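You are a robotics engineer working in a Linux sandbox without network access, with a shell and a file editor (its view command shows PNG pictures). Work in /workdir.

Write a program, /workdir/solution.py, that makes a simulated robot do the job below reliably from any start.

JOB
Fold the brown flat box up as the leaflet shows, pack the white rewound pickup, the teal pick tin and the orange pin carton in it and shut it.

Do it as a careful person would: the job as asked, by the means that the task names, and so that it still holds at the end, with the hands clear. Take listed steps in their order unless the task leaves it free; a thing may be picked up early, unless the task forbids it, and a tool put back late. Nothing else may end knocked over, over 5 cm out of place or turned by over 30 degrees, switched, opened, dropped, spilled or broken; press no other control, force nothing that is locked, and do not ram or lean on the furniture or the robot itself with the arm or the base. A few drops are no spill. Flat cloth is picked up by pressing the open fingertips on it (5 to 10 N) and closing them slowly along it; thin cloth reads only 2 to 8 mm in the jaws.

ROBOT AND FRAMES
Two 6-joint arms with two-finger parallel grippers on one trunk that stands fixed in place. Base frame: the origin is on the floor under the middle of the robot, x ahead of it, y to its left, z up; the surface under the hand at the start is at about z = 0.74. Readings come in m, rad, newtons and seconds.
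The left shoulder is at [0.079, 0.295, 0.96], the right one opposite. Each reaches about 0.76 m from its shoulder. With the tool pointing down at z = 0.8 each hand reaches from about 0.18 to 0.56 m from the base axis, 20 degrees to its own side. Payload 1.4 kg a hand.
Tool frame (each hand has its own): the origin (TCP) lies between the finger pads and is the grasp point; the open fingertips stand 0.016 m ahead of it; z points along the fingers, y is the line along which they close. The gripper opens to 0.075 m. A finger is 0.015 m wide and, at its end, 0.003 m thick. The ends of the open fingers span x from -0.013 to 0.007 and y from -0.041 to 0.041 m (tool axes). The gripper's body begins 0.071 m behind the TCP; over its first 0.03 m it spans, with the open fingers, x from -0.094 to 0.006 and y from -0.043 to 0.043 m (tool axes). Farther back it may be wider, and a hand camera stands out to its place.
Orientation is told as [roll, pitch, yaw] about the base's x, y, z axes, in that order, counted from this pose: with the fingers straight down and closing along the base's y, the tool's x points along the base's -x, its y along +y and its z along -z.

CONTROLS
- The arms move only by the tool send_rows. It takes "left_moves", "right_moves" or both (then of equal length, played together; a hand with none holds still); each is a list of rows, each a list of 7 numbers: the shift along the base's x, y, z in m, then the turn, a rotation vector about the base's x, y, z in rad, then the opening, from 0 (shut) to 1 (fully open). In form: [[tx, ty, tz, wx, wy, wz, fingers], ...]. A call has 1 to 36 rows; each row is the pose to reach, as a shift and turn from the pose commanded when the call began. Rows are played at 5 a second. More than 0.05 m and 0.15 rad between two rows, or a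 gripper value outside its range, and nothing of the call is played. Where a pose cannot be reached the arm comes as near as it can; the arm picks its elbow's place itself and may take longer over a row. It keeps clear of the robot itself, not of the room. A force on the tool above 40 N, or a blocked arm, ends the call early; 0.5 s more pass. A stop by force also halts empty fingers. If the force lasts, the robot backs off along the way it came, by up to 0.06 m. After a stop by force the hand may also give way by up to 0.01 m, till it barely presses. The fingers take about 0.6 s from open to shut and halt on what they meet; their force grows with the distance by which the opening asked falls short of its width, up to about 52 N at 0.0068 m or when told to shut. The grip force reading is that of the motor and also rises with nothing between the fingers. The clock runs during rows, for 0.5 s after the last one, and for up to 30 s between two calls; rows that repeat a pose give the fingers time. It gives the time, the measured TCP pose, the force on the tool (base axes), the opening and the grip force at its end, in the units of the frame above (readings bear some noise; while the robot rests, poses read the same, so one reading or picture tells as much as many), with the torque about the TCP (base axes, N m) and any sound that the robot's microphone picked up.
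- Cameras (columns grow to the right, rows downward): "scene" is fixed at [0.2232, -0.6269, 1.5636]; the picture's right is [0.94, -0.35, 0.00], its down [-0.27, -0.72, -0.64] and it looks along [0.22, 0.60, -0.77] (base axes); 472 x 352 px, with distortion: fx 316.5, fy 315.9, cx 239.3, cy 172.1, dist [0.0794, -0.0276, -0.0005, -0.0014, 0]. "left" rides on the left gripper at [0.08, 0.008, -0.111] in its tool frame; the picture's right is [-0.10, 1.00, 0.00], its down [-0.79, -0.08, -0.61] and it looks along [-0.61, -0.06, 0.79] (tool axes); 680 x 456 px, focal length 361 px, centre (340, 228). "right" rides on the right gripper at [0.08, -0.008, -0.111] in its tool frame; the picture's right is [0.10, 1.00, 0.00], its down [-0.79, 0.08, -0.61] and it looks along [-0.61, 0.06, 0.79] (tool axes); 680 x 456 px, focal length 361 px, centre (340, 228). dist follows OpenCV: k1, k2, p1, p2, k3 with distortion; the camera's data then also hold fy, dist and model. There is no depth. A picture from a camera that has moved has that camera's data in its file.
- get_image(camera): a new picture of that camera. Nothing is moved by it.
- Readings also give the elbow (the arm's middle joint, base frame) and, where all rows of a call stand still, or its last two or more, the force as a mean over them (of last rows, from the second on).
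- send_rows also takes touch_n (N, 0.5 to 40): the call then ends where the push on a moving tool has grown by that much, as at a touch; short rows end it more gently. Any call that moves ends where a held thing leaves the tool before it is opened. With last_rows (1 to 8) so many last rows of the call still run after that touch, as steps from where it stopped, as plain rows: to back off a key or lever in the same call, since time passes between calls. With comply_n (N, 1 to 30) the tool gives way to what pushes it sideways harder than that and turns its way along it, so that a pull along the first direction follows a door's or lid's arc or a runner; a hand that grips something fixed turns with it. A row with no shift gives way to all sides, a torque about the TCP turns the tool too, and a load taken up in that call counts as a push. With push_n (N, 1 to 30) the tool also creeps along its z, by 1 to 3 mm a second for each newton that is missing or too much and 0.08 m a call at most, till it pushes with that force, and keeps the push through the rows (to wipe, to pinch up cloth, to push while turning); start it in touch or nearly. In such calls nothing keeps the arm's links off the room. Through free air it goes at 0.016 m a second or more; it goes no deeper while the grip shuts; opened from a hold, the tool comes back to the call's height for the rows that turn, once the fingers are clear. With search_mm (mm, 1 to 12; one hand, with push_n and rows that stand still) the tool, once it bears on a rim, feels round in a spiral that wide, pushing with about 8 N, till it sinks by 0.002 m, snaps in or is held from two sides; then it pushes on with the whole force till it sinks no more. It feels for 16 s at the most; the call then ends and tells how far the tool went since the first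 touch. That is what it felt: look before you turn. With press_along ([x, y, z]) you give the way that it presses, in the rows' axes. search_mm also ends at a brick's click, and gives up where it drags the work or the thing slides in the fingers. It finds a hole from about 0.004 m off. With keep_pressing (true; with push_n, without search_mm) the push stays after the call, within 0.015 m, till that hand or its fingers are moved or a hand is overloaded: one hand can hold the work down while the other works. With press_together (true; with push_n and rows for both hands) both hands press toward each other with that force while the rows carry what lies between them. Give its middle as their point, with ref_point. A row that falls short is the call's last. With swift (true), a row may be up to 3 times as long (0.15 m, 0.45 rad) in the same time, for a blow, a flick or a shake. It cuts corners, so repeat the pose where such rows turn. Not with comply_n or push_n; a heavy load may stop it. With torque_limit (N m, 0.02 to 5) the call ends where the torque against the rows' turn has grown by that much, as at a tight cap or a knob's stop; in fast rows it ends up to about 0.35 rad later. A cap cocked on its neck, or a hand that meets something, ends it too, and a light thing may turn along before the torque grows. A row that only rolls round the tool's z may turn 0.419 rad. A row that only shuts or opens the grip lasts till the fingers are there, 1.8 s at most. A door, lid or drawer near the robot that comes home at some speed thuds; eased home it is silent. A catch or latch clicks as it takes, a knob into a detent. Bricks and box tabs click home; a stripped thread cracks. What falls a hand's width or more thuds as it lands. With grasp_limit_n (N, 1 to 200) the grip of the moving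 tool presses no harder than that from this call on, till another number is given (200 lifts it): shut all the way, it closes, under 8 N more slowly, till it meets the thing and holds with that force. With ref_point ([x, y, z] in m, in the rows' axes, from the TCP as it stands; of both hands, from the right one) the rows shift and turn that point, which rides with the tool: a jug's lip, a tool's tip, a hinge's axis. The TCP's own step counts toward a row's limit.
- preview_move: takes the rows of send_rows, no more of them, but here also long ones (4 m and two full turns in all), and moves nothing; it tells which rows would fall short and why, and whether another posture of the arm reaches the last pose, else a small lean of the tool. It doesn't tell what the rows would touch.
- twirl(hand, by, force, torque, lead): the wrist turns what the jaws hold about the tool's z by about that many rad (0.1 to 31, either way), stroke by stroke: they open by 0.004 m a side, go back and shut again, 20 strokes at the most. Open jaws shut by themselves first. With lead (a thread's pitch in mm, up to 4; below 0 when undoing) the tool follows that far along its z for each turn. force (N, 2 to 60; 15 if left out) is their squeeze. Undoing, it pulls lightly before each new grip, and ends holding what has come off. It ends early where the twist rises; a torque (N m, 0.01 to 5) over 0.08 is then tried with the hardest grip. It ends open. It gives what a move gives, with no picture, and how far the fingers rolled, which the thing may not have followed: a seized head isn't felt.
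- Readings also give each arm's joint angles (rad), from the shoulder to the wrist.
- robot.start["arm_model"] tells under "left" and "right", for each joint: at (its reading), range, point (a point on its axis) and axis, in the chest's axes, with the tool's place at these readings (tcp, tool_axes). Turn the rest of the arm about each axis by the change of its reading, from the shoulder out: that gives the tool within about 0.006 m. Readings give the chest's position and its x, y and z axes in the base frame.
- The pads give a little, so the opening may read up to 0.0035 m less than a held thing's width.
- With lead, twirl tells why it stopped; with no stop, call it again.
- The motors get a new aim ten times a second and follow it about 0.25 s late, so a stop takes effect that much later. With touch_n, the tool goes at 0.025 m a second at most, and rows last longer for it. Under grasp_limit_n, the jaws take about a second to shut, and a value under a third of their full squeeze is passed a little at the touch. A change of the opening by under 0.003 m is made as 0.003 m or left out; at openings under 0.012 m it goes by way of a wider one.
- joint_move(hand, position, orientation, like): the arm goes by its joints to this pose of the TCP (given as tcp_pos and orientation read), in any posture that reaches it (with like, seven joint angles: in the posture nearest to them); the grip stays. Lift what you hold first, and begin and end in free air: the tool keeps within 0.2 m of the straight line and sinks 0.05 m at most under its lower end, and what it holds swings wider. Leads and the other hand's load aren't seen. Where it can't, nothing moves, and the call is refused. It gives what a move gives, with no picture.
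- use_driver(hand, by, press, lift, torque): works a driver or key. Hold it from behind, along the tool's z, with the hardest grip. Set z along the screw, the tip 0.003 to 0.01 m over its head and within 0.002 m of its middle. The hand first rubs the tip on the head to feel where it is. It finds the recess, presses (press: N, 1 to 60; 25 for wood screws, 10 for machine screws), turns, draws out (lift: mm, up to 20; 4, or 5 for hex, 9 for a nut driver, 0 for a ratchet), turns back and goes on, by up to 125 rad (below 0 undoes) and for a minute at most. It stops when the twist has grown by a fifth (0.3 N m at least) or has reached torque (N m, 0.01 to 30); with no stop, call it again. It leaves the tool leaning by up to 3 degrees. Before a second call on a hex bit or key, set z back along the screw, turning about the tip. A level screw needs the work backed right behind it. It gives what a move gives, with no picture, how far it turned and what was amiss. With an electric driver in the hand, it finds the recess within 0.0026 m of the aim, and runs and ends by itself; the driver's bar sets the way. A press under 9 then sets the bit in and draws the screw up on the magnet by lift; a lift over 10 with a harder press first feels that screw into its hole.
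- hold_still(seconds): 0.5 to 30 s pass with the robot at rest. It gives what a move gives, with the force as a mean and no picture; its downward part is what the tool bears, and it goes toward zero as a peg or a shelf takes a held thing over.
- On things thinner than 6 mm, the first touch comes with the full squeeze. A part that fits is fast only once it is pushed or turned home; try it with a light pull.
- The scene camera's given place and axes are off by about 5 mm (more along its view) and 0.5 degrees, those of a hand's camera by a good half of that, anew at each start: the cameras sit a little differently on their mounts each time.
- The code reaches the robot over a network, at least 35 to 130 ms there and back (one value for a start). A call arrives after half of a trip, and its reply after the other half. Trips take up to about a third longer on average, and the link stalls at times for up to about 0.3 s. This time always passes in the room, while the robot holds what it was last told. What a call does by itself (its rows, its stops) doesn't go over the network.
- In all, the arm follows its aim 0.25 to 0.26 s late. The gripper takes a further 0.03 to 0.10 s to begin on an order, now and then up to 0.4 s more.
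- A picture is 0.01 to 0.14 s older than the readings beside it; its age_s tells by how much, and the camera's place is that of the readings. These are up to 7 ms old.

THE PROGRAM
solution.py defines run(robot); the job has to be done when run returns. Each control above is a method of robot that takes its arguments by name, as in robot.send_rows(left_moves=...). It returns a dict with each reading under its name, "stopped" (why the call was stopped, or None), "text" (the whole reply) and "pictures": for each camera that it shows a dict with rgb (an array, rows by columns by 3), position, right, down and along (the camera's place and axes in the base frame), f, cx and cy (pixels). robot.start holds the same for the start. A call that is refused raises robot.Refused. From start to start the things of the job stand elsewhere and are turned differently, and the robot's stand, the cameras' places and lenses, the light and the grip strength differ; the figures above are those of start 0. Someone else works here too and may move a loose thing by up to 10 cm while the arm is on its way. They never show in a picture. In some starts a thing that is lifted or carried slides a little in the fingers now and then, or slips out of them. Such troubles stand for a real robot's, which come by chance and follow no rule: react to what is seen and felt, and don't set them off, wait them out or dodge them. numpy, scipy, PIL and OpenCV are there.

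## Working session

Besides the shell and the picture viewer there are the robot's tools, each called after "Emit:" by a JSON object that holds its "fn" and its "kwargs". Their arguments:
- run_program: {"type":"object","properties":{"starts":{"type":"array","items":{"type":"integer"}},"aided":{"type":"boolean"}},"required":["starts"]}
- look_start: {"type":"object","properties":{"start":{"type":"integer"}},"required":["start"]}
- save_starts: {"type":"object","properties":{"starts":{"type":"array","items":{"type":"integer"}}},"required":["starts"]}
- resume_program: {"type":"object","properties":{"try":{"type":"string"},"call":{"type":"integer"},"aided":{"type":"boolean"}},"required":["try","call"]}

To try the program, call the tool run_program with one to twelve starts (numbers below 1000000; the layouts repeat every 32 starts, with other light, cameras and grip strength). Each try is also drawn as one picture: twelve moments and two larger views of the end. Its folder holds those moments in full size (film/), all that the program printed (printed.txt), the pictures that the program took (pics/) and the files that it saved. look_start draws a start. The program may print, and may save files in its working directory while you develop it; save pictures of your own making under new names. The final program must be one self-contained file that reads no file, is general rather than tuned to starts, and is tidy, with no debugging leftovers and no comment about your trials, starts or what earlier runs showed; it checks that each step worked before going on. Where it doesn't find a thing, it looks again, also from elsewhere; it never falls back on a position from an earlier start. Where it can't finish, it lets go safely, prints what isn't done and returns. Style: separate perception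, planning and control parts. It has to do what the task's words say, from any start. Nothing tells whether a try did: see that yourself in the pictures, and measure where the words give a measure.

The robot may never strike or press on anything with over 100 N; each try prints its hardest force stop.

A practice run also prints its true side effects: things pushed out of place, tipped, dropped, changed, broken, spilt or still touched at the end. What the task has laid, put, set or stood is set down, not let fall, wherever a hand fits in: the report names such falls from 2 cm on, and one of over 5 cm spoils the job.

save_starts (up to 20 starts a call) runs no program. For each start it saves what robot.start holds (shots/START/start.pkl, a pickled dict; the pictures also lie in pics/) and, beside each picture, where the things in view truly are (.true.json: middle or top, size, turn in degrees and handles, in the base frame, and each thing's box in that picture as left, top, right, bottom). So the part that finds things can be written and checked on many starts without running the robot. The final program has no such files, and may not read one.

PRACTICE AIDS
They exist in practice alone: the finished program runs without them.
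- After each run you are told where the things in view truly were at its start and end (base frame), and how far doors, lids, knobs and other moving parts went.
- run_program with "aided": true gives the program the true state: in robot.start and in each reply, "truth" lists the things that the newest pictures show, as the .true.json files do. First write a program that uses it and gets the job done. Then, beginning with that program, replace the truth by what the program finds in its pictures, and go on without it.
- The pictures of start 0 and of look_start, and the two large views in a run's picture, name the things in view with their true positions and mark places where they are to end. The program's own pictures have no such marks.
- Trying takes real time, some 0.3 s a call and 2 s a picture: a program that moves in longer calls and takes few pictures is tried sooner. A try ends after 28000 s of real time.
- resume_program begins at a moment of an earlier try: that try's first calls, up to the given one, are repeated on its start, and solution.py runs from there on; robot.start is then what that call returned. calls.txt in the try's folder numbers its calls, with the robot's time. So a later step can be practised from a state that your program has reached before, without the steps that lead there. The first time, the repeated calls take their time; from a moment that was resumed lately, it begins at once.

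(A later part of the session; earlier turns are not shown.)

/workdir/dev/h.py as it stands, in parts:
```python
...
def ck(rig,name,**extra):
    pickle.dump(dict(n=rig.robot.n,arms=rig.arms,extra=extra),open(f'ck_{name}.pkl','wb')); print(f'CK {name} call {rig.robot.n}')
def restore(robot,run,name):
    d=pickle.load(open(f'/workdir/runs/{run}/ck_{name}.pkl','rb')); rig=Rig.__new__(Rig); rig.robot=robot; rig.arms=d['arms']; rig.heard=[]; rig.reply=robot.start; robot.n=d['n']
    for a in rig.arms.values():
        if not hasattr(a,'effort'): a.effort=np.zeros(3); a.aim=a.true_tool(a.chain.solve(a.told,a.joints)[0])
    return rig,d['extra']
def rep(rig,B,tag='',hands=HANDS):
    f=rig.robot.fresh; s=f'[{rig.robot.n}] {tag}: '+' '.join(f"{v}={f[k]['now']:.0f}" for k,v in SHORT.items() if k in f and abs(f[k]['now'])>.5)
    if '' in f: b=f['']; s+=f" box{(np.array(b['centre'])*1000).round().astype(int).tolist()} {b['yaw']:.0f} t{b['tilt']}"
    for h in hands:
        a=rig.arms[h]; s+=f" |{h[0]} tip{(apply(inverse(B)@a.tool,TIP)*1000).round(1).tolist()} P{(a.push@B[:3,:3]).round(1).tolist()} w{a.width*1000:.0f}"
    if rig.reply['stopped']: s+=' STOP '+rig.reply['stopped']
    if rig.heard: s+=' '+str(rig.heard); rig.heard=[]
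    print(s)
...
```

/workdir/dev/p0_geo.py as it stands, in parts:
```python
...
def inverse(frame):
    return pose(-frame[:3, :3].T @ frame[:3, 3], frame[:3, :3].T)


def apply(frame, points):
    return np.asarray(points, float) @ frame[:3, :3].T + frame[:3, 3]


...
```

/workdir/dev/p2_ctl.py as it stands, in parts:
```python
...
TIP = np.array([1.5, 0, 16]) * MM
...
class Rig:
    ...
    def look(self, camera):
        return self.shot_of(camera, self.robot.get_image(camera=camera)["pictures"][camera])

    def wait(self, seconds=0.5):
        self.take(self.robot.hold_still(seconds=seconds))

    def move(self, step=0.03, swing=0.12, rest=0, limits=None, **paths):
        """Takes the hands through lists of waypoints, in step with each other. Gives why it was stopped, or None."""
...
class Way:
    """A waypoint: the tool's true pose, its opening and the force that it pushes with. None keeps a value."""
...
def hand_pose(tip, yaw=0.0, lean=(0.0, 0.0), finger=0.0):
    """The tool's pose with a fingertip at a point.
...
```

Emit:
{"fn": "resume_program", "kwargs": {"try": "007_start23", "call": 19, "aided": true}}

```text
start 23: the program ran to its end; ended at 52 s after 22 calls; force stops 0; side effects: none; picture: runs/021_start23/film.png
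truly, at the start (base frame, m): brown flat box middle [0.388, -0.02, 0.741], turned -92.0 degrees; white rewound pickup middle [0.276, 0.185, 0.749], turned 19.0 degrees; brown flat box inside top [0.39, -0.02, 0.743], turned -92.0 degrees; teal pick tin middle [0.32, -0.238, 0.748], turned 25.0 degrees; orange pin carton middle [0.537, -0.254, 0.748], turned -43.0 degrees; brown flat box left front ear middle [0.311, 0.1, 0.741], turned to -0.0 degrees (shut 90.0, open 0.0); brown flat box inner wall middle [0.261, -0.016, 0.741], turned to -0.0 degrees (shut 90.0, open 0.0); brown flat box wall top middle [0.285, -0.017, 0.741], turned to -0.0 degrees (shut 90.0, open 0.0); brown flat box front wall middle [0.31, -0.018, 0.741], turned to -0.0 degrees (shut 90.0, open 0.0); brown flat box left side middle [0.392, 0.098, 0.741], turned to 0.0 degrees (shut 90.0, open 0.0); brown flat box right front ear middle [0.304, -0.136, 0.741], turned to -0.0 degrees (shut 90.0, open 0.0); brown flat box right side middle [0.384, -0.138, 0.741], turned to 0.0 degrees (shut 90.0, open 0.0); brown flat box left back ear middle [0.469, 0.095, 0.741], turned to 0.0 degrees (shut 90.0, open 0.0); brown flat box back wall middle [0.466, -0.023, 0.741], turned to -0.0 degrees (shut 90.0, open 0.0); brown flat box right back ear middle [0.462, -0.14, 0.741], turned to 0.0 degrees (shut 90.0, open 0.0); small valve middle [0.358, -0.379, 0.778], turned -90.0 degrees
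truly, at the end (base frame, m): brown flat box middle [0.386, -0.02, 0.741], turned -90.0 degrees; white rewound pickup middle [0.276, 0.185, 0.749], turned 19.0 degrees; brown flat box inside top [0.388, -0.02, 0.743], turned -90.0 degrees; orange pin carton middle [0.537, -0.254, 0.748], turned -43.0 degrees; brown flat box left side middle [0.386, 0.098, 0.742], turned to 0.1 degrees (shut 90.0, open 0.0); brown flat box right side middle [0.387, -0.138, 0.742], turned to 0.1 degrees (shut 90.0, open 0.0); brown flat box left back ear middle [0.464, 0.098, 0.742], turned to 0.1 degrees (shut 90.0, open 0.0); brown flat box right back ear middle [0.464, -0.138, 0.742], turned to 0.1 degrees (shut 90.0, open 0.0); brown flat box left front ear middle [0.306, 0.098, 0.742], turned to 0.0 degrees (shut 90.0, open 0.0); brown flat box right front ear middle [0.306, -0.138, 0.742], turned to 0.0 degrees (shut 90.0, open 0.0); brown flat box front wall middle [0.308, -0.02, 0.742], turned to 0.1 degrees (shut 90.0, open 0.0); brown flat box back wall middle [0.465, -0.02, 0.742], turned to 0.0 degrees (shut 90.0, open 0.0); brown flat box wall top middle [0.283, -0.02, 0.742], turned to 0.0 degrees (shut 90.0, open 0.0); brown flat box left lid wing middle [0.54, 0.088, 0.742], turned to 0.0 degrees (shut 90.0, open 0.0); brown flat box inner wall middle [0.259, -0.02, 0.742], turned to 0.0 degrees (shut 90.0, open 0.0); brown flat box right lid wing middle [0.54, -0.127, 0.742], turned to 0.1 degrees (shut 90.0, open 0.0)
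truly, parts that move: brown flat box left front ear turns from 90 (shut) to 0 (open) degrees: -0 at the start, -0 to -0 on the way, 0 at the end; brown flat box inner wall turns from 90 (shut) to 0 (open) degrees: -0 at the start, -0 to -0 on the way, 0 at the end; brown flat box wall top turns from 90 (shut) to 0 (open) degrees: -0 at the start, -0 to -0 on the way, 0 at the end; brown flat box front wall turns from 90 (shut) to 0 (open) degrees: -0 at the start, -0 to 0.1 on the way, 0.1 at the end; brown flat box left side turns from 90 (shut) to 0 (open) degrees: 0 at the start, 0 to 0.1 on the way, 0.1 at the end; brown flat box right front ear turns from 90 (shut) to 0 (open) degrees: -0 at the start, -0 to -0 on the way, 0 at the end; brown flat box right side turns from 90 (shut) to 0 (open) degrees: 0 at the start, 0 to 0.1 on the way, 0.1 at the end; brown flat box left back ear turns from 90 (shut) to 0 (open) degrees: 0 at the start, 0 to 0.1 on the way, 0.1 at the end
) left hand would fall short: row 8, 9, 10, 11, 12, 13, 14, 15, 16, 17, 18 (row 8: the arm would meet the robot's body; short by 0.008 m and 0.0 rad; no clear posture reaches the last pose from here)
-90 -13 left hand would fall short: row 10, 11, 12, 13, 14, 15, 16, 17, 18, 19, 20, 21, 22 (row 10: the arm would meet the robot's body; short by 0.01 m and 0.0 rad; no clear posture reaches the last pose from here)
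-90 -28 left hand would fall short: row 7, 8, 9, 10, 11, 12, 13, 14, 15, 16, 17, 18, 19, 20, 21, 22 (row 7: the arm would meet the robot's body; short by 0.004 m and 0.0 rad; no clear posture reaches the last pose from here)
0 0 left hand would fall short: row 16, 17, 18, 19, 20, 21, 22 (row 16: the arm would meet the robot's body; short by 0.01 m and 0.0 rad; no clear posture reaches the last pose from here)
0 20 left hand would fall short: row 17, 18, 19, 20, 21, 22 (row 17: the arm would meet the robot's body; short by 0.004 m and 0.0 rad; no clear posture reaches the last pose from here)
-45 0 left hand would fall short: row 13, 14, 15, 16, 17, 18, 19, 20, 21, 22 (row 13: the arm would meet the robot's body; short by 0.004 m and 0.0 rad; no clear posture reaches the last pose from here)
0 0 0 left hand would fall short: row 6 (row 6: the arm would meet the other arm; short by 0.003 m and 0.0 rad; another posture of the arm reaches the last pose)
0 0 20 every row is in reach
-90 0 20 every row is in reach
-90 90 20 every row is in reach
[33] press:  box[388, -20, 741] -92 t0 |l tip[-88.6, -2.4, 0.4] P[0.2, 0.2, -2.8] w0 |r tip[88.2, -1.3, 1.2] P[-0.8, 0.3, -4.8] w0
[34] dragged:  box[385, -20, 741] -92 t0 |l tip[-87.7, 19.6, 0.8] P[0.2, -4.4, -2.8] w0 |r tip[86.3, 20.9, 1.6] P[-0.4, -4.6, -2.7] w0
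[355.3 -14.1] -90.68632607408945
[36] press:  box[382, -20, 741] -92 t0 |l tip[-89.8, -1.3, 0.7] P[0.9, -0.1, -3.4] w0 |r tip[88.7, -0.7, 1.4] P[-1.1, 0.1, -4.5] w0
[37] dragged:  box[383, -21, 741] -88 t0 |l tip[-84.4, 20.7, 1.2] P[0.7, -5.1, -4.6] w0 |r tip[87.9, -18.7, 2.4] P[-0.5, 3.8, -4.6] w0
[355.3 -14.1] -70.68632607408945
[39] press:  box[382, -22, 741] -87 t0 |l tip[-92.0, -2.2, -0.2] P[0.2, 0.3, -7.9] w0 |r tip[87.9, -1.8, 0.4] P[-0.4, 0.3, -7.6] w0
[40] dragged:  box[386, -20, 741] -90 t0 |l tip[-87.7, -28.5, 0.6] P[-1.4, 6.2, -7.5] w0 |r tip[90.6, 0.1, 0.1] P[-1.3, -0.1, -9.5] w0
[383.6  -4.1] -90.68632607408945
[41] up:  box[386, -20, 741] -90 t0 |l tip[-85.0, -0.3, 47.5] P[-0.6, 0.2, 1.9] w0 |r tip[85.8, -0.1, 48.8] P[0.2, -0.0, 1.5] w0
```

```bash
cd /workdir
cat > dev/p3_job.py <<'E'
from p2_ctl import *  # DEV
# ============================================================================
# Planning: hand paths in the box's frame, in mm, degrees and newtons
# ============================================================================

SIDE_OF = {"left": -1, "right": 1}
OTHER = {"left": "right", "right": "left"}


def cos_sin(degrees):
    return np.cos(degrees * DEG), np.sin(degrees * DEG)


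class Site:
    """The box's place, with an extra lean of the hand toward its shoulder for a longer reach."""

    def __init__(self, box, ease=(0.0, 0.0)):
        self.box, self.ease = box, np.array(ease, float)

    def way(self, tip, heading=0.0, lean=(0.0, 0.0), effort=(0.0, 0.0, 0.0), width=0.0, finger=0.0):
        """A waypoint for a fingertip. At heading 0 the fingers' slanted edges face the lid."""
        hand = hand_pose(np.array(tip) * MM, (heading + 90) * DEG, (self.ease + lean) * DEG, finger * MM)
        return Way(self.box @ hand, width * MM, self.box[:3, :3] @ np.array(effort, float))

    def tip_of(self, arm, finger=0.0):
        return apply(inverse(self.box) @ arm.tool, TIP + finger * MM * Y) / MM


class Flap:
    """A panel that lies flat, to be folded up and over by one hand's shut fingers."""

    def __init__(self, site, hinge, inward, depth, moment, heading=0.0):
        self.site, self.depth, self.moment, self.heading = site, depth, moment, heading
        self.hinge, self.inward = np.array([*hinge, 1.5]), np.array([*inward, 0.0])

    def way(self, ahead, up, lean, effort=(0.0, 0.0)):
        return self.site.way(self.hinge + ahead * self.inward + up * Z, self.heading, -lean * self.inward[:2],
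                             effort[0] * self.inward + effort[1] * Z)

    def on_edge(self, angle, lean, above_tip, press, share=1.0):
        """The free edge rests on the fingers' face, pressed toward the hinge so that it doesn't slip."""
        (c, s), (lean_c, lean_s) = cos_sin(angle), cos_sin(lean)
        half, lift = 2.5 + 0.16 * above_tip, share * self.moment / self.depth
        return self.way(-self.depth * c - 1.5 * s + above_tip * lean_s - half * lean_c,
                        self.depth * s - 1.5 * c - above_tip * lean_c - half * lean_s,
                        lean, (lift * s + press * c, lift * c - press * s))

    def on_face(self, angle, lean, share=1.0):
        """The fingertips push on the outer face."""
        c, s = cos_sin(angle)
        radius = self.depth - 9
        stand_off = 1.5 + 2.5 * abs(cos_sin(angle + lean - 90)[0])
        push = share * self.moment / radius
        return self.way(-radius * c - stand_off * s, radius * s - stand_off * c, lean, (push * s, push * c))


def ear_way(site, side, end, angle, heading_limit, push=0.7, lift=0.0, away=0.0):
    """The shut fingers low on the outer face of a standing ear. end is -1 for the front and 1 for the back."""
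    c, s = cos_sin(angle)
    along, normal = np.array([-side * s, end * c, 0]), np.array([-side * c, -end * s, 0])
    tip = np.array([side * 96.5, end * 53.0, 12.0 + lift]) + 41 * along - (4.0 + away) * normal
    heading = side * (angle if end > 0 else min(180 - angle, heading_limit))
    return site.way(tip, heading, -18 * normal[:2], push * normal)
E
cat > solution.py <<'E'
import sys; sys.path.insert(0,'/workdir/dev')
from h import *
from p3_job import *
@main
def run(robot):
    rig,e=restore(robot,'007_start23','cal'); B=e['B']; S=Site(B)
    def ang(n): return robot.truth[n]['now']
    def hold(h,tip,f=18,lat=0):
        s=SIDE_OF[h]; return S.way(tip,0,(s*18,0),(-s*lat,0,-f))
    for h,press in (('left',6),('right',8)):
        s=SIDE_OF[h]; o=OTHER[h]; A=rig.arms[h]; F=Flap(S,(s*96.5,0),(-s,0),43.4,120)
        def r(t): rep(rig,B,t,[h])
        rig.move(**{h:[F.way(-50,90,13),F.way(-50,12,13)],o:[hold(o,(-s*50,0,90),0),hold(o,(-s*50,0,12),0)]})
        rig.look(h)
        rig.move(**{h:[F.way(-50,-2.5,13,(0,-3))],o:[hold(o,(-s*50,0,2))]},step=.01); r('touch'); z=S.tip_of(A)[2]-1.5
        rig.move(**{h:[F.way(-50,z+.5,13),F.way(-45.9,z+.5,13),F.way(-45.9,z+.5,13,(press,-1))],o:[hold(o,(-s*50,0,2),lat=press)]},step=.004); r('push')
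        for a in (10,25,38):
            rig.move(**{h:[F.on_edge(a,13,0,press)]},step=.004); r(f'a{a}')
        rig.move(**{h:[F.way(-48,26,13),F.way(-52,6,28)],o:[hold(o,(-s*50,0,2))]},step=.015); r('rest')
        if ang(h+' side')<8: return
        rig.move(**{h:[F.on_edge(18,28,8,0,0)]+[F.on_edge(a,28,8,np.interp(a,[20,65],[4,0])) for a in range(20,76,5)]},step=.006); r('hook')
        rig.move(**{h:[F.on_face(a,np.interp(a,[80,110],[28,10]),.8) for a in range(80,131,10)]},step=.008); r('130')
        for a in (140,150):
            rig.move(**{h:[F.on_face(a,10,.8)]},step=.004); r(f'a{a}')
        rig.wait(5); r('held')
        rig.move(**{h:[F.on_face(a,10,0) for a in range(140,69,-10)]+[F.way(-20,70,10)]},step=.012); r('done')
        rig.move(**{o:[hold(o,(-s*50,0,2),0),hold(o,(-s*50,0,90),0)]})
    ck(rig,'sides',B=B)
E
```

```text
(no output)
```

Emit:
{"fn": "resume_program", "kwargs": {"try": "007_start23", "call": 19, "aided": true}}

```text
start 23: the program ran to its end; ended at 47 s after 8 calls; force stops 0; side effects: flat box is still touched; picture: runs/022_start23/film.png
truly, at the start (base frame, m): brown flat box middle [0.388, -0.02, 0.741], turned -92.0 degrees; white rewound pickup middle [0.276, 0.185, 0.749], turned 19.0 degrees; brown flat box inside top [0.39, -0.02, 0.743], turned -92.0 degrees; teal pick tin middle [0.32, -0.238, 0.748], turned 25.0 degrees; orange pin carton middle [0.537, -0.254, 0.748], turned -43.0 degrees; brown flat box left front ear middle [0.311, 0.1, 0.741], turned to -0.0 degrees (shut 90.0, open 0.0); brown flat box inner wall middle [0.261, -0.016, 0.741], turned to -0.0 degrees (shut 90.0, open 0.0); brown flat box wall top middle [0.285, -0.017, 0.741], turned to -0.0 degrees (shut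 90.0, open 0.0); brown flat box front wall middle [0.31, -0.018, 0.741], turned to -0.0 degrees (shut 90.0, open 0.0); brown flat box left side middle [0.392, 0.098, 0.741], turned to 0.0 degrees (shut 90.0, open 0.0); brown flat box right front ear middle [0.304, -0.136, 0.741], turned to -0.0 degrees (shut 90.0, open 0.0); brown flat box right side middle [0.384, -0.138, 0.741], turned to 0.0 degrees (shut 90.0, open 0.0); brown flat box left back ear middle [0.469, 0.095, 0.741], turned to 0.0 degrees (shut 90.0, open 0.0); brown flat box back wall middle [0.466, -0.023, 0.741], turned to -0.0 degrees (shut 90.0, open 0.0); brown flat box right back ear middle [0.462, -0.14, 0.741], turned to 0.0 degrees (shut 90.0, open 0.0); small valve middle [0.358, -0.379, 0.778], turned -90.0 degrees
truly, at the end (base frame, m): brown flat box middle [0.388, -0.02, 0.741], turned -92.0 degrees; white rewound pickup middle [0.276, 0.185, 0.749], turned 19.0 degrees; brown flat box inside top [0.39, -0.02, 0.743], turned -92.0 degrees; teal pick tin middle [0.32, -0.238, 0.748], turned 25.0 degrees; orange pin carton middle [0.537, -0.254, 0.748], turned -43.0 degrees; brown flat box left side middle [0.392, 0.098, 0.742], turned to 1.0 degrees (shut 90.0, open 0.0); brown flat box right side middle [0.384, -0.138, 0.741], turned to 0.1 degrees (shut 90.0, open 0.0); brown flat box left back ear middle [0.469, 0.095, 0.742], turned to 0.1 degrees (shut 90.0, open 0.0); brown flat box left front ear middle [0.311, 0.1, 0.742], turned to -0.0 degrees (shut 90.0, open 0.0); brown flat box right back ear middle [0.462, -0.14, 0.741], turned to 0.1 degrees (shut 90.0, open 0.0); brown flat box back wall middle [0.466, -0.022, 0.741], turned to 0.1 degrees (shut 90.0, open 0.0);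 brown flat box front wall middle [0.31, -0.018, 0.742], turned to 0.0 degrees (shut 90.0, open 0.0); brown flat box right front ear middle [0.304, -0.136, 0.742], turned to 0.0 degrees (shut 90.0, open 0.0); brown flat box inner wall middle [0.261, -0.016, 0.742], turned to -0.0 degrees (shut 90.0, open 0.0); brown flat box left lid wing middle [0.545, 0.083, 0.742], turned to -0.0 degrees (shut 90.0, open 0.0); brown flat box right lid wing middle [0.538, -0.132, 0.742], turned to -0.0 degrees (shut 90.0, open 0.0)
truly, parts that move: brown flat box left front ear turns from 90 (shut) to 0 (open) degrees: -0 at the start, -0 to -0 on the way, -0 at the end; brown flat box inner wall turns from 90 (shut) to 0 (open) degrees: -0 at the start, -0 to -0 on the way, -0 at the end; brown flat box wall top turns from 90 (shut) to 0 (open) degrees: -0 at the start, -0 to -0 on the way, -0 at the end; brown flat box front wall turns from 90 (shut) to 0 (open) degrees: -0 at the start, -0 to -0 on the way, 0 at the end; brown flat box left side turns from 90 (shut) to 0 (open) degrees: 0 at the start, 0 to 1 on the way, 1 at the end; brown flat box right front ear turns from 90 (shut) to 0 (open) degrees: -0 at the start, -0 to -0 on the way, 0 at the end; brown flat box right side turns from 90 (shut) to 0 (open) degrees: 0 at the start, 0 to 0.1 on the way, 0.1 at the end; brown flat box left back ear turns from 90 (shut) to 0 (open) degrees: 0 at the start, 0 to 0.1 on the way, 0.1 at the end
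[22] touch:  box[388, -20, 741] -92 t0 |l tip[-148.0, -1.7, -2.5] P[-0.1, 0.0, -0.6] w0
[23] push:  box[388, -20, 741] -92 t0 |l tip[-139.1, 1.1, -0.8] P[4.7, -0.2, -0.8] w0
[24] a10: LS=1 box[388, -20, 741] -92 t0 |l tip[-123.8, 3.0, 13.3] P[0.5, -0.0, 1.2] w0
[25] a25: LS=1 box[388, -20, 741] -92 t0 |l tip[-119.8, 3.1, 23.4] P[-0.4, -0.1, 0.8] w0
[26] a38: LS=1 box[388, -20, 741] -92 t0 |l tip[-116.7, 3.0, 30.9] P[0.0, 0.0, -0.7] w0
[27] rest: LS=1 box[388, -20, 741] -92 t0 |l tip[-148.4, 0.4, 8.4] P[0.0, -0.3, -0.2] w0
```

```bash
cd /workdir; cat > solution.py <<'E'
import sys; sys.path.insert(0,'/workdir/dev')
from h import *
from p3_job import *
@main
def run(robot):
    rig,e=restore(robot,'007_start23','cal'); B=e['B']
    def ang(n): return robot.truth[n]['now']
    for h,name,lean in (('left','side',13),('left','lid wing',20),('right','side',20),('right','lid wing',8)):
        s=SIDE_OF[h]; o=OTHER[h]; A=rig.arms[h]; name=h+' '+name; y=0 if 'side' in name else 160
        S=Site(B,(0,-20) if y else (0,0)); S2=Site(B,(0,-25) if y else (0,0))
        F=Flap(S,(s*96.5,0),(-s,0),43.4,120) if not y else Flap(S,(s*92,y),(-s,0),35.5,100)
        def hold(z,f=18,lat=0): return S2.way((-s*50,y,z),0,(-s*18,0),(s*lat,0,-f))
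        def st():
            t=S.tip_of(A)-F.hinge; p=A.push@B[:3,:3]; return f"({t@F.inward+F.depth:.1f},{t[2]+1.5:.1f}) P({p@F.inward:.1f},{p[2]:.1f}) a{ang(name):.0f}"
        out=-F.depth-7
        rig.move(**{h:[F.way(out,70,lean),F.way(out,12,lean)],o:[hold(70,0),hold(12,0)]}); rig.look(h)
        for press in (4,6,8,11):
            rig.move(**{h:[F.way(out,6,lean),F.way(out,-3,lean,(0,-4))],o:[hold(2)]},step=.01); txt=f'{name} lean{lean} press{press} touch'+st(); z=S.tip_of(A)[2]-1.5
            rig.move(**{h:[F.way(out,z,lean,(0,-2)),F.way(-F.depth-1,z,lean,(2,-2)),F.way(-F.depth-1,z,lean,(press+2,-3))],o:[hold(2,lat=press*.5)]},step=.004); txt+=' push'+st()
            x=(S.tip_of(A)-F.hinge)@F.inward; z=S.tip_of(A)[2]-1.5
            def arc(a):
                c,n=cos_sin(a); ft=F.moment/F.depth*min(1,a/12); return F.way(x+F.depth*(1-c),z+F.depth*n,lean,(press*c+ft*n,ft*c-press*n))
            rig.move(**{h:[arc(a) for a in (0,4,8,12)]},step=.004); txt+=' 12:'+st()
            rig.move(**{h:[arc(a) for a in range(16,37,5)]},step=.004); txt+=' 36:'+st(); ok=ang(name)>20
            rig.move(**{h:[F.way(out,30,lean)],o:[hold(2)]},step=.015); print(txt,'rest',ang(name))
            if ok: break
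        rig.move(**{h:[F.way(out,70,lean)],o:[hold(2,0),hold(70,0)]})
E
```

```text
(no output)
```

Emit:
{"fn": "resume_program", "kwargs": {"try": "007_start23", "call": 19, "aided": true}}

```text
start 23: the program ran to its end; ended at 182 s after 92 calls; force stops 0; side effects: none; picture: runs/023_start23/film.png
truly, at the start (base frame, m): brown flat box middle [0.388, -0.02, 0.741], turned -92.0 degrees; white rewound pickup middle [0.276, 0.185, 0.749], turned 19.0 degrees; brown flat box inside top [0.39, -0.02, 0.743], turned -92.0 degrees; teal pick tin middle [0.32, -0.238, 0.748], turned 25.0 degrees; orange pin carton middle [0.537, -0.254, 0.748], turned -43.0 degrees; brown flat box left front ear middle [0.311, 0.1, 0.741], turned to -0.0 degrees (shut 90.0, open 0.0); brown flat box inner wall middle [0.261, -0.016, 0.741], turned to -0.0 degrees (shut 90.0, open 0.0); brown flat box wall top middle [0.285, -0.017, 0.741], turned to -0.0 degrees (shut 90.0, open 0.0); brown flat box front wall middle [0.31, -0.018, 0.741], turned to -0.0 degrees (shut 90.0, open 0.0); brown flat box left side middle [0.392, 0.098, 0.741], turned to 0.0 degrees (shut 90.0, open 0.0); brown flat box right front ear middle [0.304, -0.136, 0.741], turned to -0.0 degrees (shut 90.0, open 0.0); brown flat box right side middle [0.384, -0.138, 0.741], turned to 0.0 degrees (shut 90.0, open 0.0); brown flat box left back ear middle [0.469, 0.095, 0.741], turned to 0.0 degrees (shut 90.0, open 0.0); brown flat box back wall middle [0.466, -0.023, 0.741], turned to -0.0 degrees (shut 90.0, open 0.0); brown flat box right back ear middle [0.462, -0.14, 0.741], turned to 0.0 degrees (shut 90.0, open 0.0); small valve middle [0.358, -0.379, 0.778], turned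 -90.0 degrees
truly, at the end (base frame, m): brown flat box middle [0.39, -0.02, 0.742], turned -92.0 degrees; white rewound pickup middle [0.276, 0.185, 0.749], turned 19.0 degrees; teal pick tin middle [0.32, -0.238, 0.748], turned 25.0 degrees; orange pin carton middle [0.537, -0.254, 0.748], turned -43.0 degrees; brown flat box right lid wing middle [0.54, -0.132, 0.743], turned to 4.6 degrees (shut 90.0, open 0.0); brown flat box left lid wing middle [0.547, 0.083, 0.742], turned to 0.4 degrees (shut 90.0, open 0.0); brown flat box lid middle [0.541, -0.025, 0.741], turned to 0.1 degrees (shut 90.0, open 0.0); brown flat box lid flap middle [0.61, -0.027, 0.742], turned to 0.2 degrees (shut 90.0, open 0.0); brown flat box back wall middle [0.468, -0.022, 0.742], turned to -0.1 degrees (shut 90.0, open 0.0); brown flat box left back ear middle [0.471, 0.095, 0.742], turned to 0.1 degrees (shut 90.0, open 0.0); brown flat box right side middle [0.386, -0.138, 0.742], turned to 0.0 degrees (shut 90.0, open 0.0); brown flat box left side middle [0.394, 0.098, 0.742], turned to 0.1 degrees (shut 90.0, open 0.0); box leaflet middle [0.741, -0.065, 0.873], turned -93.0 degrees; small valve middle [0.482, -0.379, 0.778], turned -90.0 degrees; brown flat box front wall middle [0.312, -0.018, 0.742], turned to 0.1 degrees (shut 90.0, open 0.0); small valve middle [0.42, -0.379, 0.778], turned -90.0 degrees
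truly, parts that move: brown flat box left front ear turns from 90 (shut) to 0 (open) degrees: -0 at the start, -0 to -0 on the way, 0 at the end; brown flat box inner wall turns from 90 (shut) to 0 (open) degrees: -0 at the start, -0 to -0 on the way, 0 at the end; brown flat box wall top turns from 90 (shut) to 0 (open) degrees: -0 at the start, -0 to -0 on the way, 0 at the end; brown flat box front wall turns from 90 (shut) to 0 (open) degrees: -0 at the start, -0 to 0.1 on the way, 0.1 at the end; brown flat box left side turns from 90 (shut) to 0 (open) degrees: 0 at the start, 0 to 12.4 on the way, 0.1 at the end; brown flat box right front ear turns from 90 (shut) to 0 (open) degrees: -0 at the start, -0 to -0 on the way, -0 at the end; brown flat box right side turns from 90 (shut) to 0 (open) degrees: 0 at the start, 0 to 11.5 on the way, 0 at the end; brown flat box left back ear turns from 90 (shut) to 0 (open) degrees: 0 at the start, 0 to 0.1 on the way, 0.1 at the end
lean13 press4 touch(-10.4,-2.6) P(0.3,-2.9) a0 push(0.7,-1.8) P(5.7,-3.7) a0 12:(13.3,11.8) P(1.5,-0.8) a0 36:(22.0,27.1) P(0.1,0.7) a0 rest 0.3
left side lean13 press6 touch(-10.2,-2.6) P(0.5,-3.3) a0 push(1.5,-1.7) P(7.7,-4.3) a0 12:(2.4,7.2) P(7.4,0.4) a11 36:(27.1,28.7) P(1.4,-2.2) a0 rest 0.0
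left side lean13 press8 touch(-9.1,-2.7) P(0.5,-3.9) a0 push(1.6,-1.6) P(9.6,-3.9) a0 12:(2.8,8.6) P(9.4,-0.9) a12 36:(31.5,26.8) P(-1.3,2.6) a0 rest 0.0
left side lean13 press11 touch(-9.8,-2.7) P(0.6,-3.0) a0 push(2.4,-1.4) P(12.2,-2.8) a-0 12:(4.1,8.5) P(11.8,-0.3) a12 36:(38.2,28.2) P(-0.9,1.8) a0 rest 0.0
left lid wing lean20 press4 touch(-8.6,-2.8) P(0.9,-4.7) a0 push(0.8,-2.4) P(6.3,-4.8) a0 12:(15.7,13.1) P(1.4,-0.4) a1 36:(22.9,23.7) P(-0.8,1.1) a1 rest 1.2
left lid wing lean20 press6 touch(-9.4,-2.9) P(1.1,-4.4) a1 push(1.7,-1.6) P(8.2,-4.7) a0 12:(2.2,4.3) P(7.5,0.3) a6 36:(26.4,23.4) P(-0.4,0.9) a0 rest 0.0
left lid wing lean20 press8 touch(-8.7,-3.2) P(0.8,-5.1) a0 push(2.6,-1.5) P(10.4,-5.4) a0 12:(3.0,5.0) P(9.5,0.5) a7 36:(31.2,22.2) P(-1.5,2.0) a0 rest 0.3
left lid wing lean20 press11 touch(-7.6,-3.4) P(-0.3,-4.1) a0 push(3.6,-1.4) P(13.6,-5.5) a0 12:(4.5,5.3) P(12.5,-0.8) a8 36:(35.6,22.6) P(0.2,0.3) a0 rest 0.1
right side lean20 press4 touch(-8.7,-1.9) P(1.2,-5.3) a0 push(-5.5,-1.1) P(9.0,-6.8) a0 12:(9.2,13.3) P(-0.0,1.2) a0 36:(15.7,27.5) P(-1.3,2.1) a0 rest 0.1
right side lean20 press6 touch(-8.9,-1.9) P(0.2,-3.0) a0 push(2.6,-0.5) P(6.5,-2.9) a0 12:(20.3,15.1) P(-0.8,2.0) a1 36:(27.1,29.2) P(-1.8,2.3) a1 rest 0.7
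right side lean20 press8 touch(-9.0,-2.0) P(-0.3,-2.7) a1 push(2.9,-0.4) P(8.8,-3.1) a0 12:(23.6,17.0) P(1.1,1.2) a0 36:(30.1,30.3) P(-1.1,1.3) a0 rest 0.3
right side lean20 press11 touch(-8.0,-1.8) P(-0.2,-2.6) a0 push(4.0,0.0) P(11.3,-2.6) a0 12:(4.8,9.0) P(11.5,0.2) a12 36:(36.2,31.2) P(-1.3,1.4) a0 rest 0.0
right lid wing lean8 press4 touch(-7.4,-1.0) P(0.7,-5.6) a0 push(-2.1,-0.4) P(6.9,-5.5) a0 12:(13.2,11.4) P(1.6,-0.4) a1 36:(22.0,23.3) P(0.0,0.2) a1 rest 1.4
right lid wing lean8 press6 touch(-7.1,-1.3) P(0.9,-5.7) a1 push(1.5,-0.2) P(7.5,-5.2) a1 12:(3.9,6.2) P(6.1,2.3) a7 36:(29.8,22.1) P(-0.4,1.9) a0 rest 0.0
right lid wing lean8 press8 touch(-8.3,-1.3) P(1.2,-7.3) a0 push(4.7,0.1) P(9.3,-4.4) a-0 12:(5.0,6.7) P(9.3,-0.7) a7 36:(34.4,19.4) P(0.5,1.7) a0 rest 0.4
right lid wing lean8 press11 touch(-7.4,-1.5) P(0.3,-4.0) a0 push(5.3,-0.1) P(11.7,-4.5) a0 12:(6.3,6.4) P(11.9,-0.9) a7 36:(8.0,14.3) P(11.1,-0.4) a22 rest 4.6
```

```bash
cd /workdir; cat > solution.py <<'E'
import sys; sys.path.insert(0,'/workdir/dev')
from h import *
from p3_job import *
@main
def run(robot):
    rig,e=restore(robot,'007_start23','cal'); B=e['B']
    def ang(n): return robot.truth[n]['now']
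    w=36
    for h,name,lean in (('left','side',12),('left','lid wing',20),('right','side',28),('right','lid wing',12)):
        s=SIDE_OF[h]; o=OTHER[h]; A=rig.arms[h]; name=h+' '+name; y=0 if 'side' in name else 160
        S=Site(B,(0,-20) if y else (0,0)); S2=Site(B,(0,-25) if y else (0,0))
        F=Flap(S,(s*96.5,0),(-s,0),43.4,120) if not y else Flap(S,(s*92,y),(-s,0),35.5,100)
        F.way=lambda ahead,up,lean,effort=(0,0): S.way(F.hinge+ahead*F.inward+up*Z,0,-lean*F.inward[:2],effort[0]*F.inward+effort[1]*Z,w,-s*w/2)
        def hold(z,f=18,lat=0): return S2.way((-s*50,y,z),0,(-s*18,0),(s*lat,0,-f))
        def st():
            t=S.tip_of(A,-s*A.width*500)-F.hinge; p=A.push@B[:3,:3]; return f"({t@F.inward+F.depth:.1f},{t[2]+1.5:.1f}) P({p@F.inward:.1f},{p[2]:.1f}) a{ang(name):.0f}"
        out=-F.depth-3
        rig.move(**{h:[F.way(out,70,lean),F.way(out,12,lean)],o:[hold(70,0),hold(12,0)]}); rig.look(h)
        for press in (4,7,11):
            rig.move(**{h:[F.way(out,6,lean),F.way(out,-2,lean,(0,-4))],o:[hold(2)]},step=.01); txt=f'{name} lean{lean} press{press} touch'+st(); z=S.tip_of(A,-s*w/2)[2]-1.5
            rig.move(**{h:[F.way(out,z,lean,(0,-2)),F.way(-F.depth+2,z,lean,(2,-2)),F.way(-F.depth+2,z,lean,(press+2,-3))],o:[hold(2,lat=press*.5)]},step=.004); txt+=' push'+st()
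            x=(S.tip_of(A,-s*w/2)-F.hinge)@F.inward; z=S.tip_of(A,-s*w/2)[2]-1.5
            def arc(a):
                c,n=cos_sin(a); ft=F.moment/F.depth*min(1,a/12); return F.way(x+F.depth*(1-c),z+F.depth*n,lean,(press*c+ft*n,ft*c-press*n))
            rig.move(**{h:[arc(a) for a in (0,4,8,12)]},step=.004); txt+=' 12:'+st()
            rig.move(**{h:[arc(a) for a in range(16,25,4)]},step=.004); txt+=' 24:'+st()
            rig.move(**{h:[arc(a) for a in range(28,41,4)]},step=.004); txt+=' 40:'+st(); ok=ang(name)>20
            rig.move(**{h:[F.way(out,30,lean)],o:[hold(2)]},step=.015); print(txt,'rest',ang(name),A.width)
            if ok: break
        rig.move(**{h:[F.way(out,70,lean)],o:[hold(2,0),hold(70,0)]})
E
```

```text
(no output)
```

Emit:
{"fn": "resume_program", "kwargs": {"try": "007_start23", "call": 19, "aided": true}}

```text
start 23: the program ran to its end; ended at 161 s after 84 calls; force stops 1, the hardest at 40 N; side effects: none; picture: runs/024_start23/film.png
truly, at the start (base frame, m): brown flat box middle [0.388, -0.02, 0.741], turned -92.0 degrees; white rewound pickup middle [0.276, 0.185, 0.749], turned 19.0 degrees; brown flat box inside top [0.39, -0.02, 0.743], turned -92.0 degrees; teal pick tin middle [0.32, -0.238, 0.748], turned 25.0 degrees; orange pin carton middle [0.537, -0.254, 0.748], turned -43.0 degrees; brown flat box left front ear middle [0.311, 0.1, 0.741], turned to -0.0 degrees (shut 90.0, open 0.0); brown flat box inner wall middle [0.261, -0.016, 0.741], turned to -0.0 degrees (shut 90.0, open 0.0); brown flat box wall top middle [0.285, -0.017, 0.741], turned to -0.0 degrees (shut 90.0, open 0.0); brown flat box front wall middle [0.31, -0.018, 0.741], turned to -0.0 degrees (shut 90.0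, open 0.0); brown flat box left side middle [0.392, 0.098, 0.741], turned to 0.0 degrees (shut 90.0, open 0.0); brown flat box right front ear middle [0.304, -0.136, 0.741], turned to -0.0 degrees (shut 90.0, open 0.0); brown flat box right side middle [0.384, -0.138, 0.741], turned to 0.0 degrees (shut 90.0, open 0.0); brown flat box left back ear middle [0.469, 0.095, 0.741], turned to 0.0 degrees (shut 90.0, open 0.0); brown flat box back wall middle [0.466, -0.023, 0.741], turned to -0.0 degrees (shut 90.0, open 0.0); brown flat box right back ear middle [0.462, -0.14, 0.741], turned to 0.0 degrees (shut 90.0, open 0.0); small valve middle [0.358, -0.379, 0.778], turned -90.0 degrees
truly, at the end (base frame, m): brown flat box middle [0.39, -0.02, 0.742], turned -92.0 degrees; white rewound pickup middle [0.276, 0.185, 0.749], turned 19.0 degrees; teal pick tin middle [0.32, -0.238, 0.748], turned 25.0 degrees; orange pin carton middle [0.537, -0.254, 0.748], turned -43.0 degrees; brown flat box right lid wing middle [0.541, -0.132, 0.743], turned to 4.7 degrees (shut 90.0, open 0.0); brown flat box left lid wing middle [0.547, 0.083, 0.742], turned to 0.5 degrees (shut 90.0, open 0.0); brown flat box lid middle [0.541, -0.024, 0.741], turned to 0.1 degrees (shut 90.0, open 0.0); brown flat box lid flap middle [0.61, -0.026, 0.742], turned to 0.2 degrees (shut 90.0, open 0.0); brown flat box left back ear middle [0.471, 0.095, 0.748], turned to 0.1 degrees (shut 90.0, open 0.0); brown flat box back wall middle [0.468, -0.022, 0.742], turned to -0.1 degrees (shut 90.0, open 0.0); brown flat box right side middle [0.387, -0.138, 0.742], turned to 0.0 degrees (shut 90.0, open 0.0); brown flat box left side middle [0.393, 0.097, 0.748], turned to 17.2 degrees (shut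 90.0, open 0.0); box leaflet middle [0.741, -0.065, 0.873], turned -93.0 degrees; brown flat box front wall middle [0.312, -0.018, 0.742], turned to 0.1 degrees (shut 90.0, open 0.0); small valve middle [0.482, -0.379, 0.778], turned -90.0 degrees; brown flat box left front ear middle [0.313, 0.099, 0.748], turned to -0.0 degrees (shut 90.0, open 0.0)
truly, parts that move: brown flat box left front ear turns from 90 (shut) to 0 (open) degrees: -0 at the start, -0 to -0 on the way, -0 at the end; brown flat box inner wall turns from 90 (shut) to 0 (open) degrees: -0 at the start, -0 to -0 on the way, 0 at the end; brown flat box wall top turns from 90 (shut) to 0 (open) degrees: -0 at the start, -0 to -0 on the way, 0 at the end; brown flat box front wall turns from 90 (shut) to 0 (open) degrees: -0 at the start, -0 to 0.1 on the way, 0.1 at the end; brown flat box left side turns from 90 (shut) to 0 (open) degrees: 0 at the start, 0 to 42.9 on the way, 17.2 at the end; brown flat box right front ear turns from 90 (shut) to 0 (open) degrees: -0 at the start, -0 to -0 on the way, -0 at the end; brown flat box right side turns from 90 (shut) to 0 (open) degrees: 0 at the start, 0 to 9.2 on the way, 0 at the end; brown flat box left back ear turns from 90 (shut) to 0 (open) degrees: 0 at the start, 0 to 0.1 on the way, 0.1 at the end
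left side lean12 press4 touch(-5.2,-2.2) P(0.2,-1.6) a0 push(3.1,-1.5) P(6.0,-3.6) a-0 12:(3.7,8.1) P(4.6,1.2) a11 24:(20.0,19.2) P(0.7,0.6) a0 40:(26.5,27.7) P(-0.2,0.9) a0 rest 0.0 0.0359
left side lean12 press7 touch(-6.6,-2.3) P(0.2,-1.4) a0 push(4.0,-1.1) P(8.7,-3.7) a-0 12:(5.2,9.5) P(8.3,-0.2) a13 24:(6.5,15.6) P(7.3,1.1) a22 40:(32.9,28.6) P(0.8,-0.5) a5 rest 5.4 0.0359
left side lean12 press11 touch(-5.9,-2.3) P(0.0,-1.5) a5 push(5.2,-1.2) P(12.5,-4.5) a5 12:(7.9,10.2) P(12.1,-1.9) a20 24:(9.8,15.5) P(10.7,-0.9) a28 40:(15.3,24.5) P(9.6,-3.0) a43 rest 17.3 0.0359
left lid wing lean20 press4 touch(-6.6,-2.2) P(1.6,-5.2) a0 push(-0.6,-1.8) P(8.0,-5.9) a0 12:(12.8,11.7) P(1.2,-0.2) a1 24:(18.2,18.9) P(-0.7,1.6) a1 40:(23.9,26.5) P(0.4,-1.0) a1 rest 0.9 0.0359
left lid wing lean20 press7 touch(-5.2,-2.5) P(0.8,-4.7) a1 push(3.8,-1.1) P(9.8,-5.3) a1 12:(4.4,6.3) P(9.0,-0.5) a9 24:(25.7,17.1) P(2.1,0.1) a0 40:(32.0,24.5) P(-1.1,0.8) a0 rest 0.0 0.0359
left lid wing lean20 press11 touch(-5.5,-2.5) P(1.5,-4.5) a0 push(5.6,-0.6) P(13.4,-5.0) a-0 12:(5.8,5.6) P(13.0,-1.1) a7 24:(6.6,9.4) P(11.1,0.4) a14 40:(37.5,20.7) P(0.7,0.5) a0 rest 0.0 0.0359
right side lean28 press4 touch(-5.8,-1.4) P(1.4,-4.7) a0 push(-1.7,-0.0) P(0.0,0.0) a0 12:(13.9,14.8) P(-2.3,3.0) a-0 24:(16.5,22.7) P(-2.0,1.8) a-0 40:(21.6,30.9) P(-2.9,2.2) a-0 rest 0.0 0.0359
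right side lean28 press7 touch(-4.8,-0.7) P(1.5,-5.0) a0 push(4.9,0.4) P(8.3,-3.0) a0 12:(22.2,16.5) P(0.3,1.9) a0 24:(28.2,25.1) P(-2.6,2.7) a0 40:(31.2,32.4) P(-1.7,0.9) a0 rest 0.2 0.0359
right side lean28 press11 touch(-3.2,-0.7) P(0.1,-2.9) a0 push(5.6,0.3) P(11.8,-2.4) a0 12:(6.5,8.3) P(11.0,2.0) a9 24:(32.7,25.6) P(-0.6,1.9) a0 40:(35.9,31.9) P(-1.4,0.6) a0 rest 0.0 0.0359
right lid wing lean12 press4 touch(-3.3,-0.7) P(0.1,-4.4) a0 push(1.0,-0.1) P(7.2,-6.0) a0 12:(5.2,7.5) P(4.5,-0.1) a9 24:(20.5,17.1) P(0.4,1.5) a0 40:(27.3,26.0) P(0.0,-0.5) a0 rest 0.0 0.0359
right lid wing lean12 press7 touch(-3.0,-0.9) P(0.6,-5.1) a0 push(6.4,0.5) P(9.2,-6.3) a0 12:(7.5,7.5) P(8.6,-1.7) a8 24:(25.5,16.2) P(3.8,-0.2) a0 40:(39.1,24.5) P(-0.3,-0.4) a0 rest 0.0 0.0359
right lid wing lean12 press11 touch(-2.8,-0.7) P(0.5,-4.5) a0 push(8.0,0.7) P(12.5,-5.2) a-0 12:(9.2,7.5) P(12.0,-0.8) a8 24:(9.8,11.7) P(11.8,-0.5) a17 40:(10.6,14.7) P(10.5,0.7) a22 rest 4.7 0.0359
```

```bash
cd /workdir; cat > solution.py <<'E'
import sys; sys.path.insert(0,'/workdir/dev')
from h import *
from p3_job import *
@main
def run(robot):
    rig,e=restore(robot,'007_start23','cal'); B=e['B']
    def ang(n): return robot.truth[n]['now']
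    for h,name,lean in (('left','side',0),('left','lid wing',3),('right','side',4),('right','lid wing',-2)):
        s=SIDE_OF[h]; o=OTHER[h]; A=rig.arms[h]; name=h+' '+name; y=0 if 'side' in name else 160
        S=Site(B,(0,-22) if y else (0,0)); S2=Site(B,(0,-25) if y else (0,0))
        F=Flap(S,(s*96.5,0),(-s,0),43.4,180) if not y else Flap(S,(s*92,y),(-s,0),35.5,150)
        def hold(z,f=15,lat=0): return S2.way((-s*50,y,z),0,(-s*18,0),(s*lat,0,-f))
        def st():
            t=S.tip_of(A)-F.hinge; p=A.push@B[:3,:3]; return f"({t@F.inward+F.depth:.1f},{t[2]+1.5:.1f}) P({p@F.inward:.1f},{p[2]:.1f}) a{ang(name):.0f}"
        out=-F.depth-6
        rig.move(**{h:[F.way(out,70,lean),F.way(out,12,lean)],o:[hold(70,0),hold(12,0)]}); rig.look(h)
        for press in (7,10,14,18):
            rig.move(**{h:[F.way(out,6,lean),F.way(out,-3,lean,(0,-4))],o:[hold(2)]},step=.01); txt=f'{name} lean{lean} press{press} touch'+st(); z=S.tip_of(A)[2]-1.5
            rig.move(**{h:[F.way(out,z,lean,(0,-2)),F.way(-F.depth-1,z,lean,(2,-2)),F.way(-F.depth+.3*press-1,z,lean,(press+2,-4))],o:[hold(2,lat=press*.5)]},step=.004); txt+=' push'+st()
            x=(S.tip_of(A)-F.hinge)@F.inward; z=S.tip_of(A)[2]-1.5
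            def arc(a):
                c,n=cos_sin(a); ft=F.moment/F.depth*min(1,a/20); return F.way(x+F.depth*(1-c),z+F.depth*n,lean,(press*c+ft*n,ft*c-press*n))
            rig.move(**{h:[arc(a) for a in (0,3,6,9,12)]},step=.004); txt+=' 12:'+st()
            rig.move(**{h:[arc(a) for a in range(15,25,3)]},step=.004); txt+=' 24:'+st()
            rig.move(**{h:[arc(a) for a in range(28,41,4)]},step=.004); txt+=' 40:'+st(); ok=ang(name)>20
            rig.move(**{h:[F.way(out,30,lean)],o:[hold(2)]},step=.015); print(txt,'rest',ang(name))
            if ok or ang(name)>3: break
        rig.move(**{h:[F.way(out,70,lean)],o:[hold(2,0),hold(70,0)]})
E
```

```text
(no output)
```

Emit:
{"fn": "resume_program", "kwargs": {"try": "007_start23", "call": 19, "aided": true}}

```text
start 23: the program ran to its end; ended at 121 s after 54 calls; force stops 0; side effects: none; picture: runs/025_start23/film.png
truly, at the start (base frame, m): brown flat box middle [0.388, -0.02, 0.741], turned -92.0 degrees; white rewound pickup middle [0.276, 0.185, 0.749], turned 19.0 degrees; brown flat box inside top [0.39, -0.02, 0.743], turned -92.0 degrees; teal pick tin middle [0.32, -0.238, 0.748], turned 25.0 degrees; orange pin carton middle [0.537, -0.254, 0.748], turned -43.0 degrees; brown flat box left front ear middle [0.311, 0.1, 0.741], turned to -0.0 degrees (shut 90.0, open 0.0); brown flat box inner wall middle [0.261, -0.016, 0.741], turned to -0.0 degrees (shut 90.0, open 0.0); brown flat box wall top middle [0.285, -0.017, 0.741], turned to -0.0 degrees (shut 90.0, open 0.0); brown flat box front wall middle [0.31, -0.018, 0.741], turned to -0.0 degrees (shut 90.0, open 0.0); brown flat box left side middle [0.392, 0.098, 0.741], turned to 0.0 degrees (shut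 90.0, open 0.0); brown flat box right front ear middle [0.304, -0.136, 0.741], turned to -0.0 degrees (shut 90.0, open 0.0); brown flat box right side middle [0.384, -0.138, 0.741], turned to 0.0 degrees (shut 90.0, open 0.0); brown flat box left back ear middle [0.469, 0.095, 0.741], turned to 0.0 degrees (shut 90.0, open 0.0); brown flat box back wall middle [0.466, -0.023, 0.741], turned to -0.0 degrees (shut 90.0, open 0.0); brown flat box right back ear middle [0.462, -0.14, 0.741], turned to 0.0 degrees (shut 90.0, open 0.0); small valve middle [0.358, -0.379, 0.778], turned -90.0 degrees
truly, at the end (base frame, m): brown flat box middle [0.39, -0.022, 0.742], turned -92.0 degrees; white rewound pickup middle [0.276, 0.185, 0.749], turned 19.0 degrees; teal pick tin middle [0.32, -0.238, 0.748], turned 25.0 degrees; orange pin carton middle [0.537, -0.254, 0.748], turned -43.0 degrees; brown flat box right lid wing middle [0.54, -0.134, 0.745], turned to 12.7 degrees (shut 90.0, open 0.0); brown flat box left lid wing middle [0.548, 0.08, 0.744], turned to 11.0 degrees (shut 90.0, open 0.0); brown flat box lid middle [0.542, -0.027, 0.742], turned to 0.0 degrees (shut 90.0, open 0.0); brown flat box left back ear middle [0.472, 0.092, 0.749], turned to 0.0 degrees (shut 90.0, open 0.0); brown flat box lid flap middle [0.61, -0.029, 0.742], turned to 0.2 degrees (shut 90.0, open 0.0); brown flat box back wall middle [0.469, -0.024, 0.742], turned to -0.0 degrees (shut 90.0, open 0.0); brown flat box right side middle [0.386, -0.139, 0.746], turned to 12.6 degrees (shut 90.0, open 0.0); brown flat box left side middle [0.394, 0.095, 0.749], turned to 19.1 degrees (shut 90.0, open 0.0); box leaflet middle [0.741, -0.065, 0.873], turned -93.0 degrees; small valve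 middle [0.482, -0.379, 0.778], turned -90.0 degrees; brown flat box front wall middle [0.312, -0.019, 0.742], turned to 0.1 degrees (shut 90.0, open 0.0); brown flat box left front ear middle [0.314, 0.098, 0.749], turned to -0.0 degrees (shut 90.0, open 0.0)
truly, parts that move: brown flat box left front ear turns from 90 (shut) to 0 (open) degrees: -0 at the start, -0 to -0 on the way, -0 at the end; brown flat box inner wall turns from 90 (shut) to 0 (open) degrees: -0 at the start, -0 to -0 on the way, 0 at the end; brown flat box wall top turns from 90 (shut) to 0 (open) degrees: -0 at the start, -0 to -0 on the way, 0 at the end; brown flat box front wall turns from 90 (shut) to 0 (open) degrees: -0 at the start, -0 to 0.1 on the way, 0.1 at the end; brown flat box left side turns from 90 (shut) to 0 (open) degrees: 0 at the start, 0 to 45.2 on the way, 19.1 at the end; brown flat box right front ear turns from 90 (shut) to 0 (open) degrees: -0 at the start, -0 to -0 on the way, 0 at the end; brown flat box right side turns from 90 (shut) to 0 (open) degrees: 0 at the start, 0 to 23.3 on the way, 12.6 at the end; brown flat box left back ear turns from 90 (shut) to 0 (open) degrees: 0 at the start, 0 to 0.1 on the way, 0 at the end
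left side lean0 press7 touch(-6.5,-2.6) P(0.1,-2.7) a0 push(1.9,-1.7) P(8.9,-6.0) a0 12:(3.1,8.1) P(7.6,-0.7) a13 24:(30.2,20.3) P(0.7,-0.1) a3 40:(37.7,28.1) P(-0.1,0.8) a3 rest 2.9
left side lean0 press10 touch(-7.0,-2.3) P(-0.2,-2.0) a3 push(3.0,-1.7) P(11.5,-4.4) a3 12:(3.9,9.6) P(10.8,-2.7) a18 24:(7.5,17.7) P(11.4,-3.4) a29 40:(14.0,26.9) P(10.3,-3.7) a45 rest 19.1
left lid wing lean3 press7 touch(-7.8,-2.6) P(0.2,-4.4) a0 push(2.9,-2.0) P(8.7,-6.6) a0 12:(3.0,5.5) P(8.2,-1.4) a8 24:(34.7,22.5) P(1.3,-0.7) a0 40:(41.0,26.3) P(-0.2,-0.2) a0 rest 0.0
left lid wing lean3 press10 touch(-7.9,-2.5) P(0.4,-4.7) a0 push(4.4,-2.2) P(12.2,-7.8) a-0 12:(4.5,3.9) P(10.9,-0.8) a6 24:(6.9,13.5) P(11.9,-3.2) a22 40:(9.9,19.3) P(11.7,-5.3) a33 rest 11.0
right side lean4 press7 touch(-6.6,-1.9) P(0.3,-3.7) a0 push(2.6,-1.0) P(9.0,-5.8) a0 12:(3.6,7.8) P(7.6,1.6) a11 24:(30.9,21.3) P(0.8,-0.3) a0 40:(37.5,29.8) P(0.3,-0.6) a0 rest 0.0
right side lean4 press10 touch(-6.1,-1.9) P(0.2,-3.9) a0 push(3.7,-0.6) P(12.1,-6.2) a-0 12:(4.3,9.0) P(10.6,-0.7) a12 24:(6.8,16.9) P(10.9,-0.3) a23 40:(37.9,29.3) P(3.1,-1.4) a13 rest 12.6
right lid wing lean-2 press7 touch(-5.8,-1.2) P(0.4,-6.7) a0 push(3.1,0.0) P(8.6,-7.1) a0 12:(3.8,6.6) P(7.8,0.1) a8 24:(6.1,15.1) P(8.3,-1.2) a24 40:(10.1,21.8) P(8.4,-1.8) a36 rest 12.7
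```

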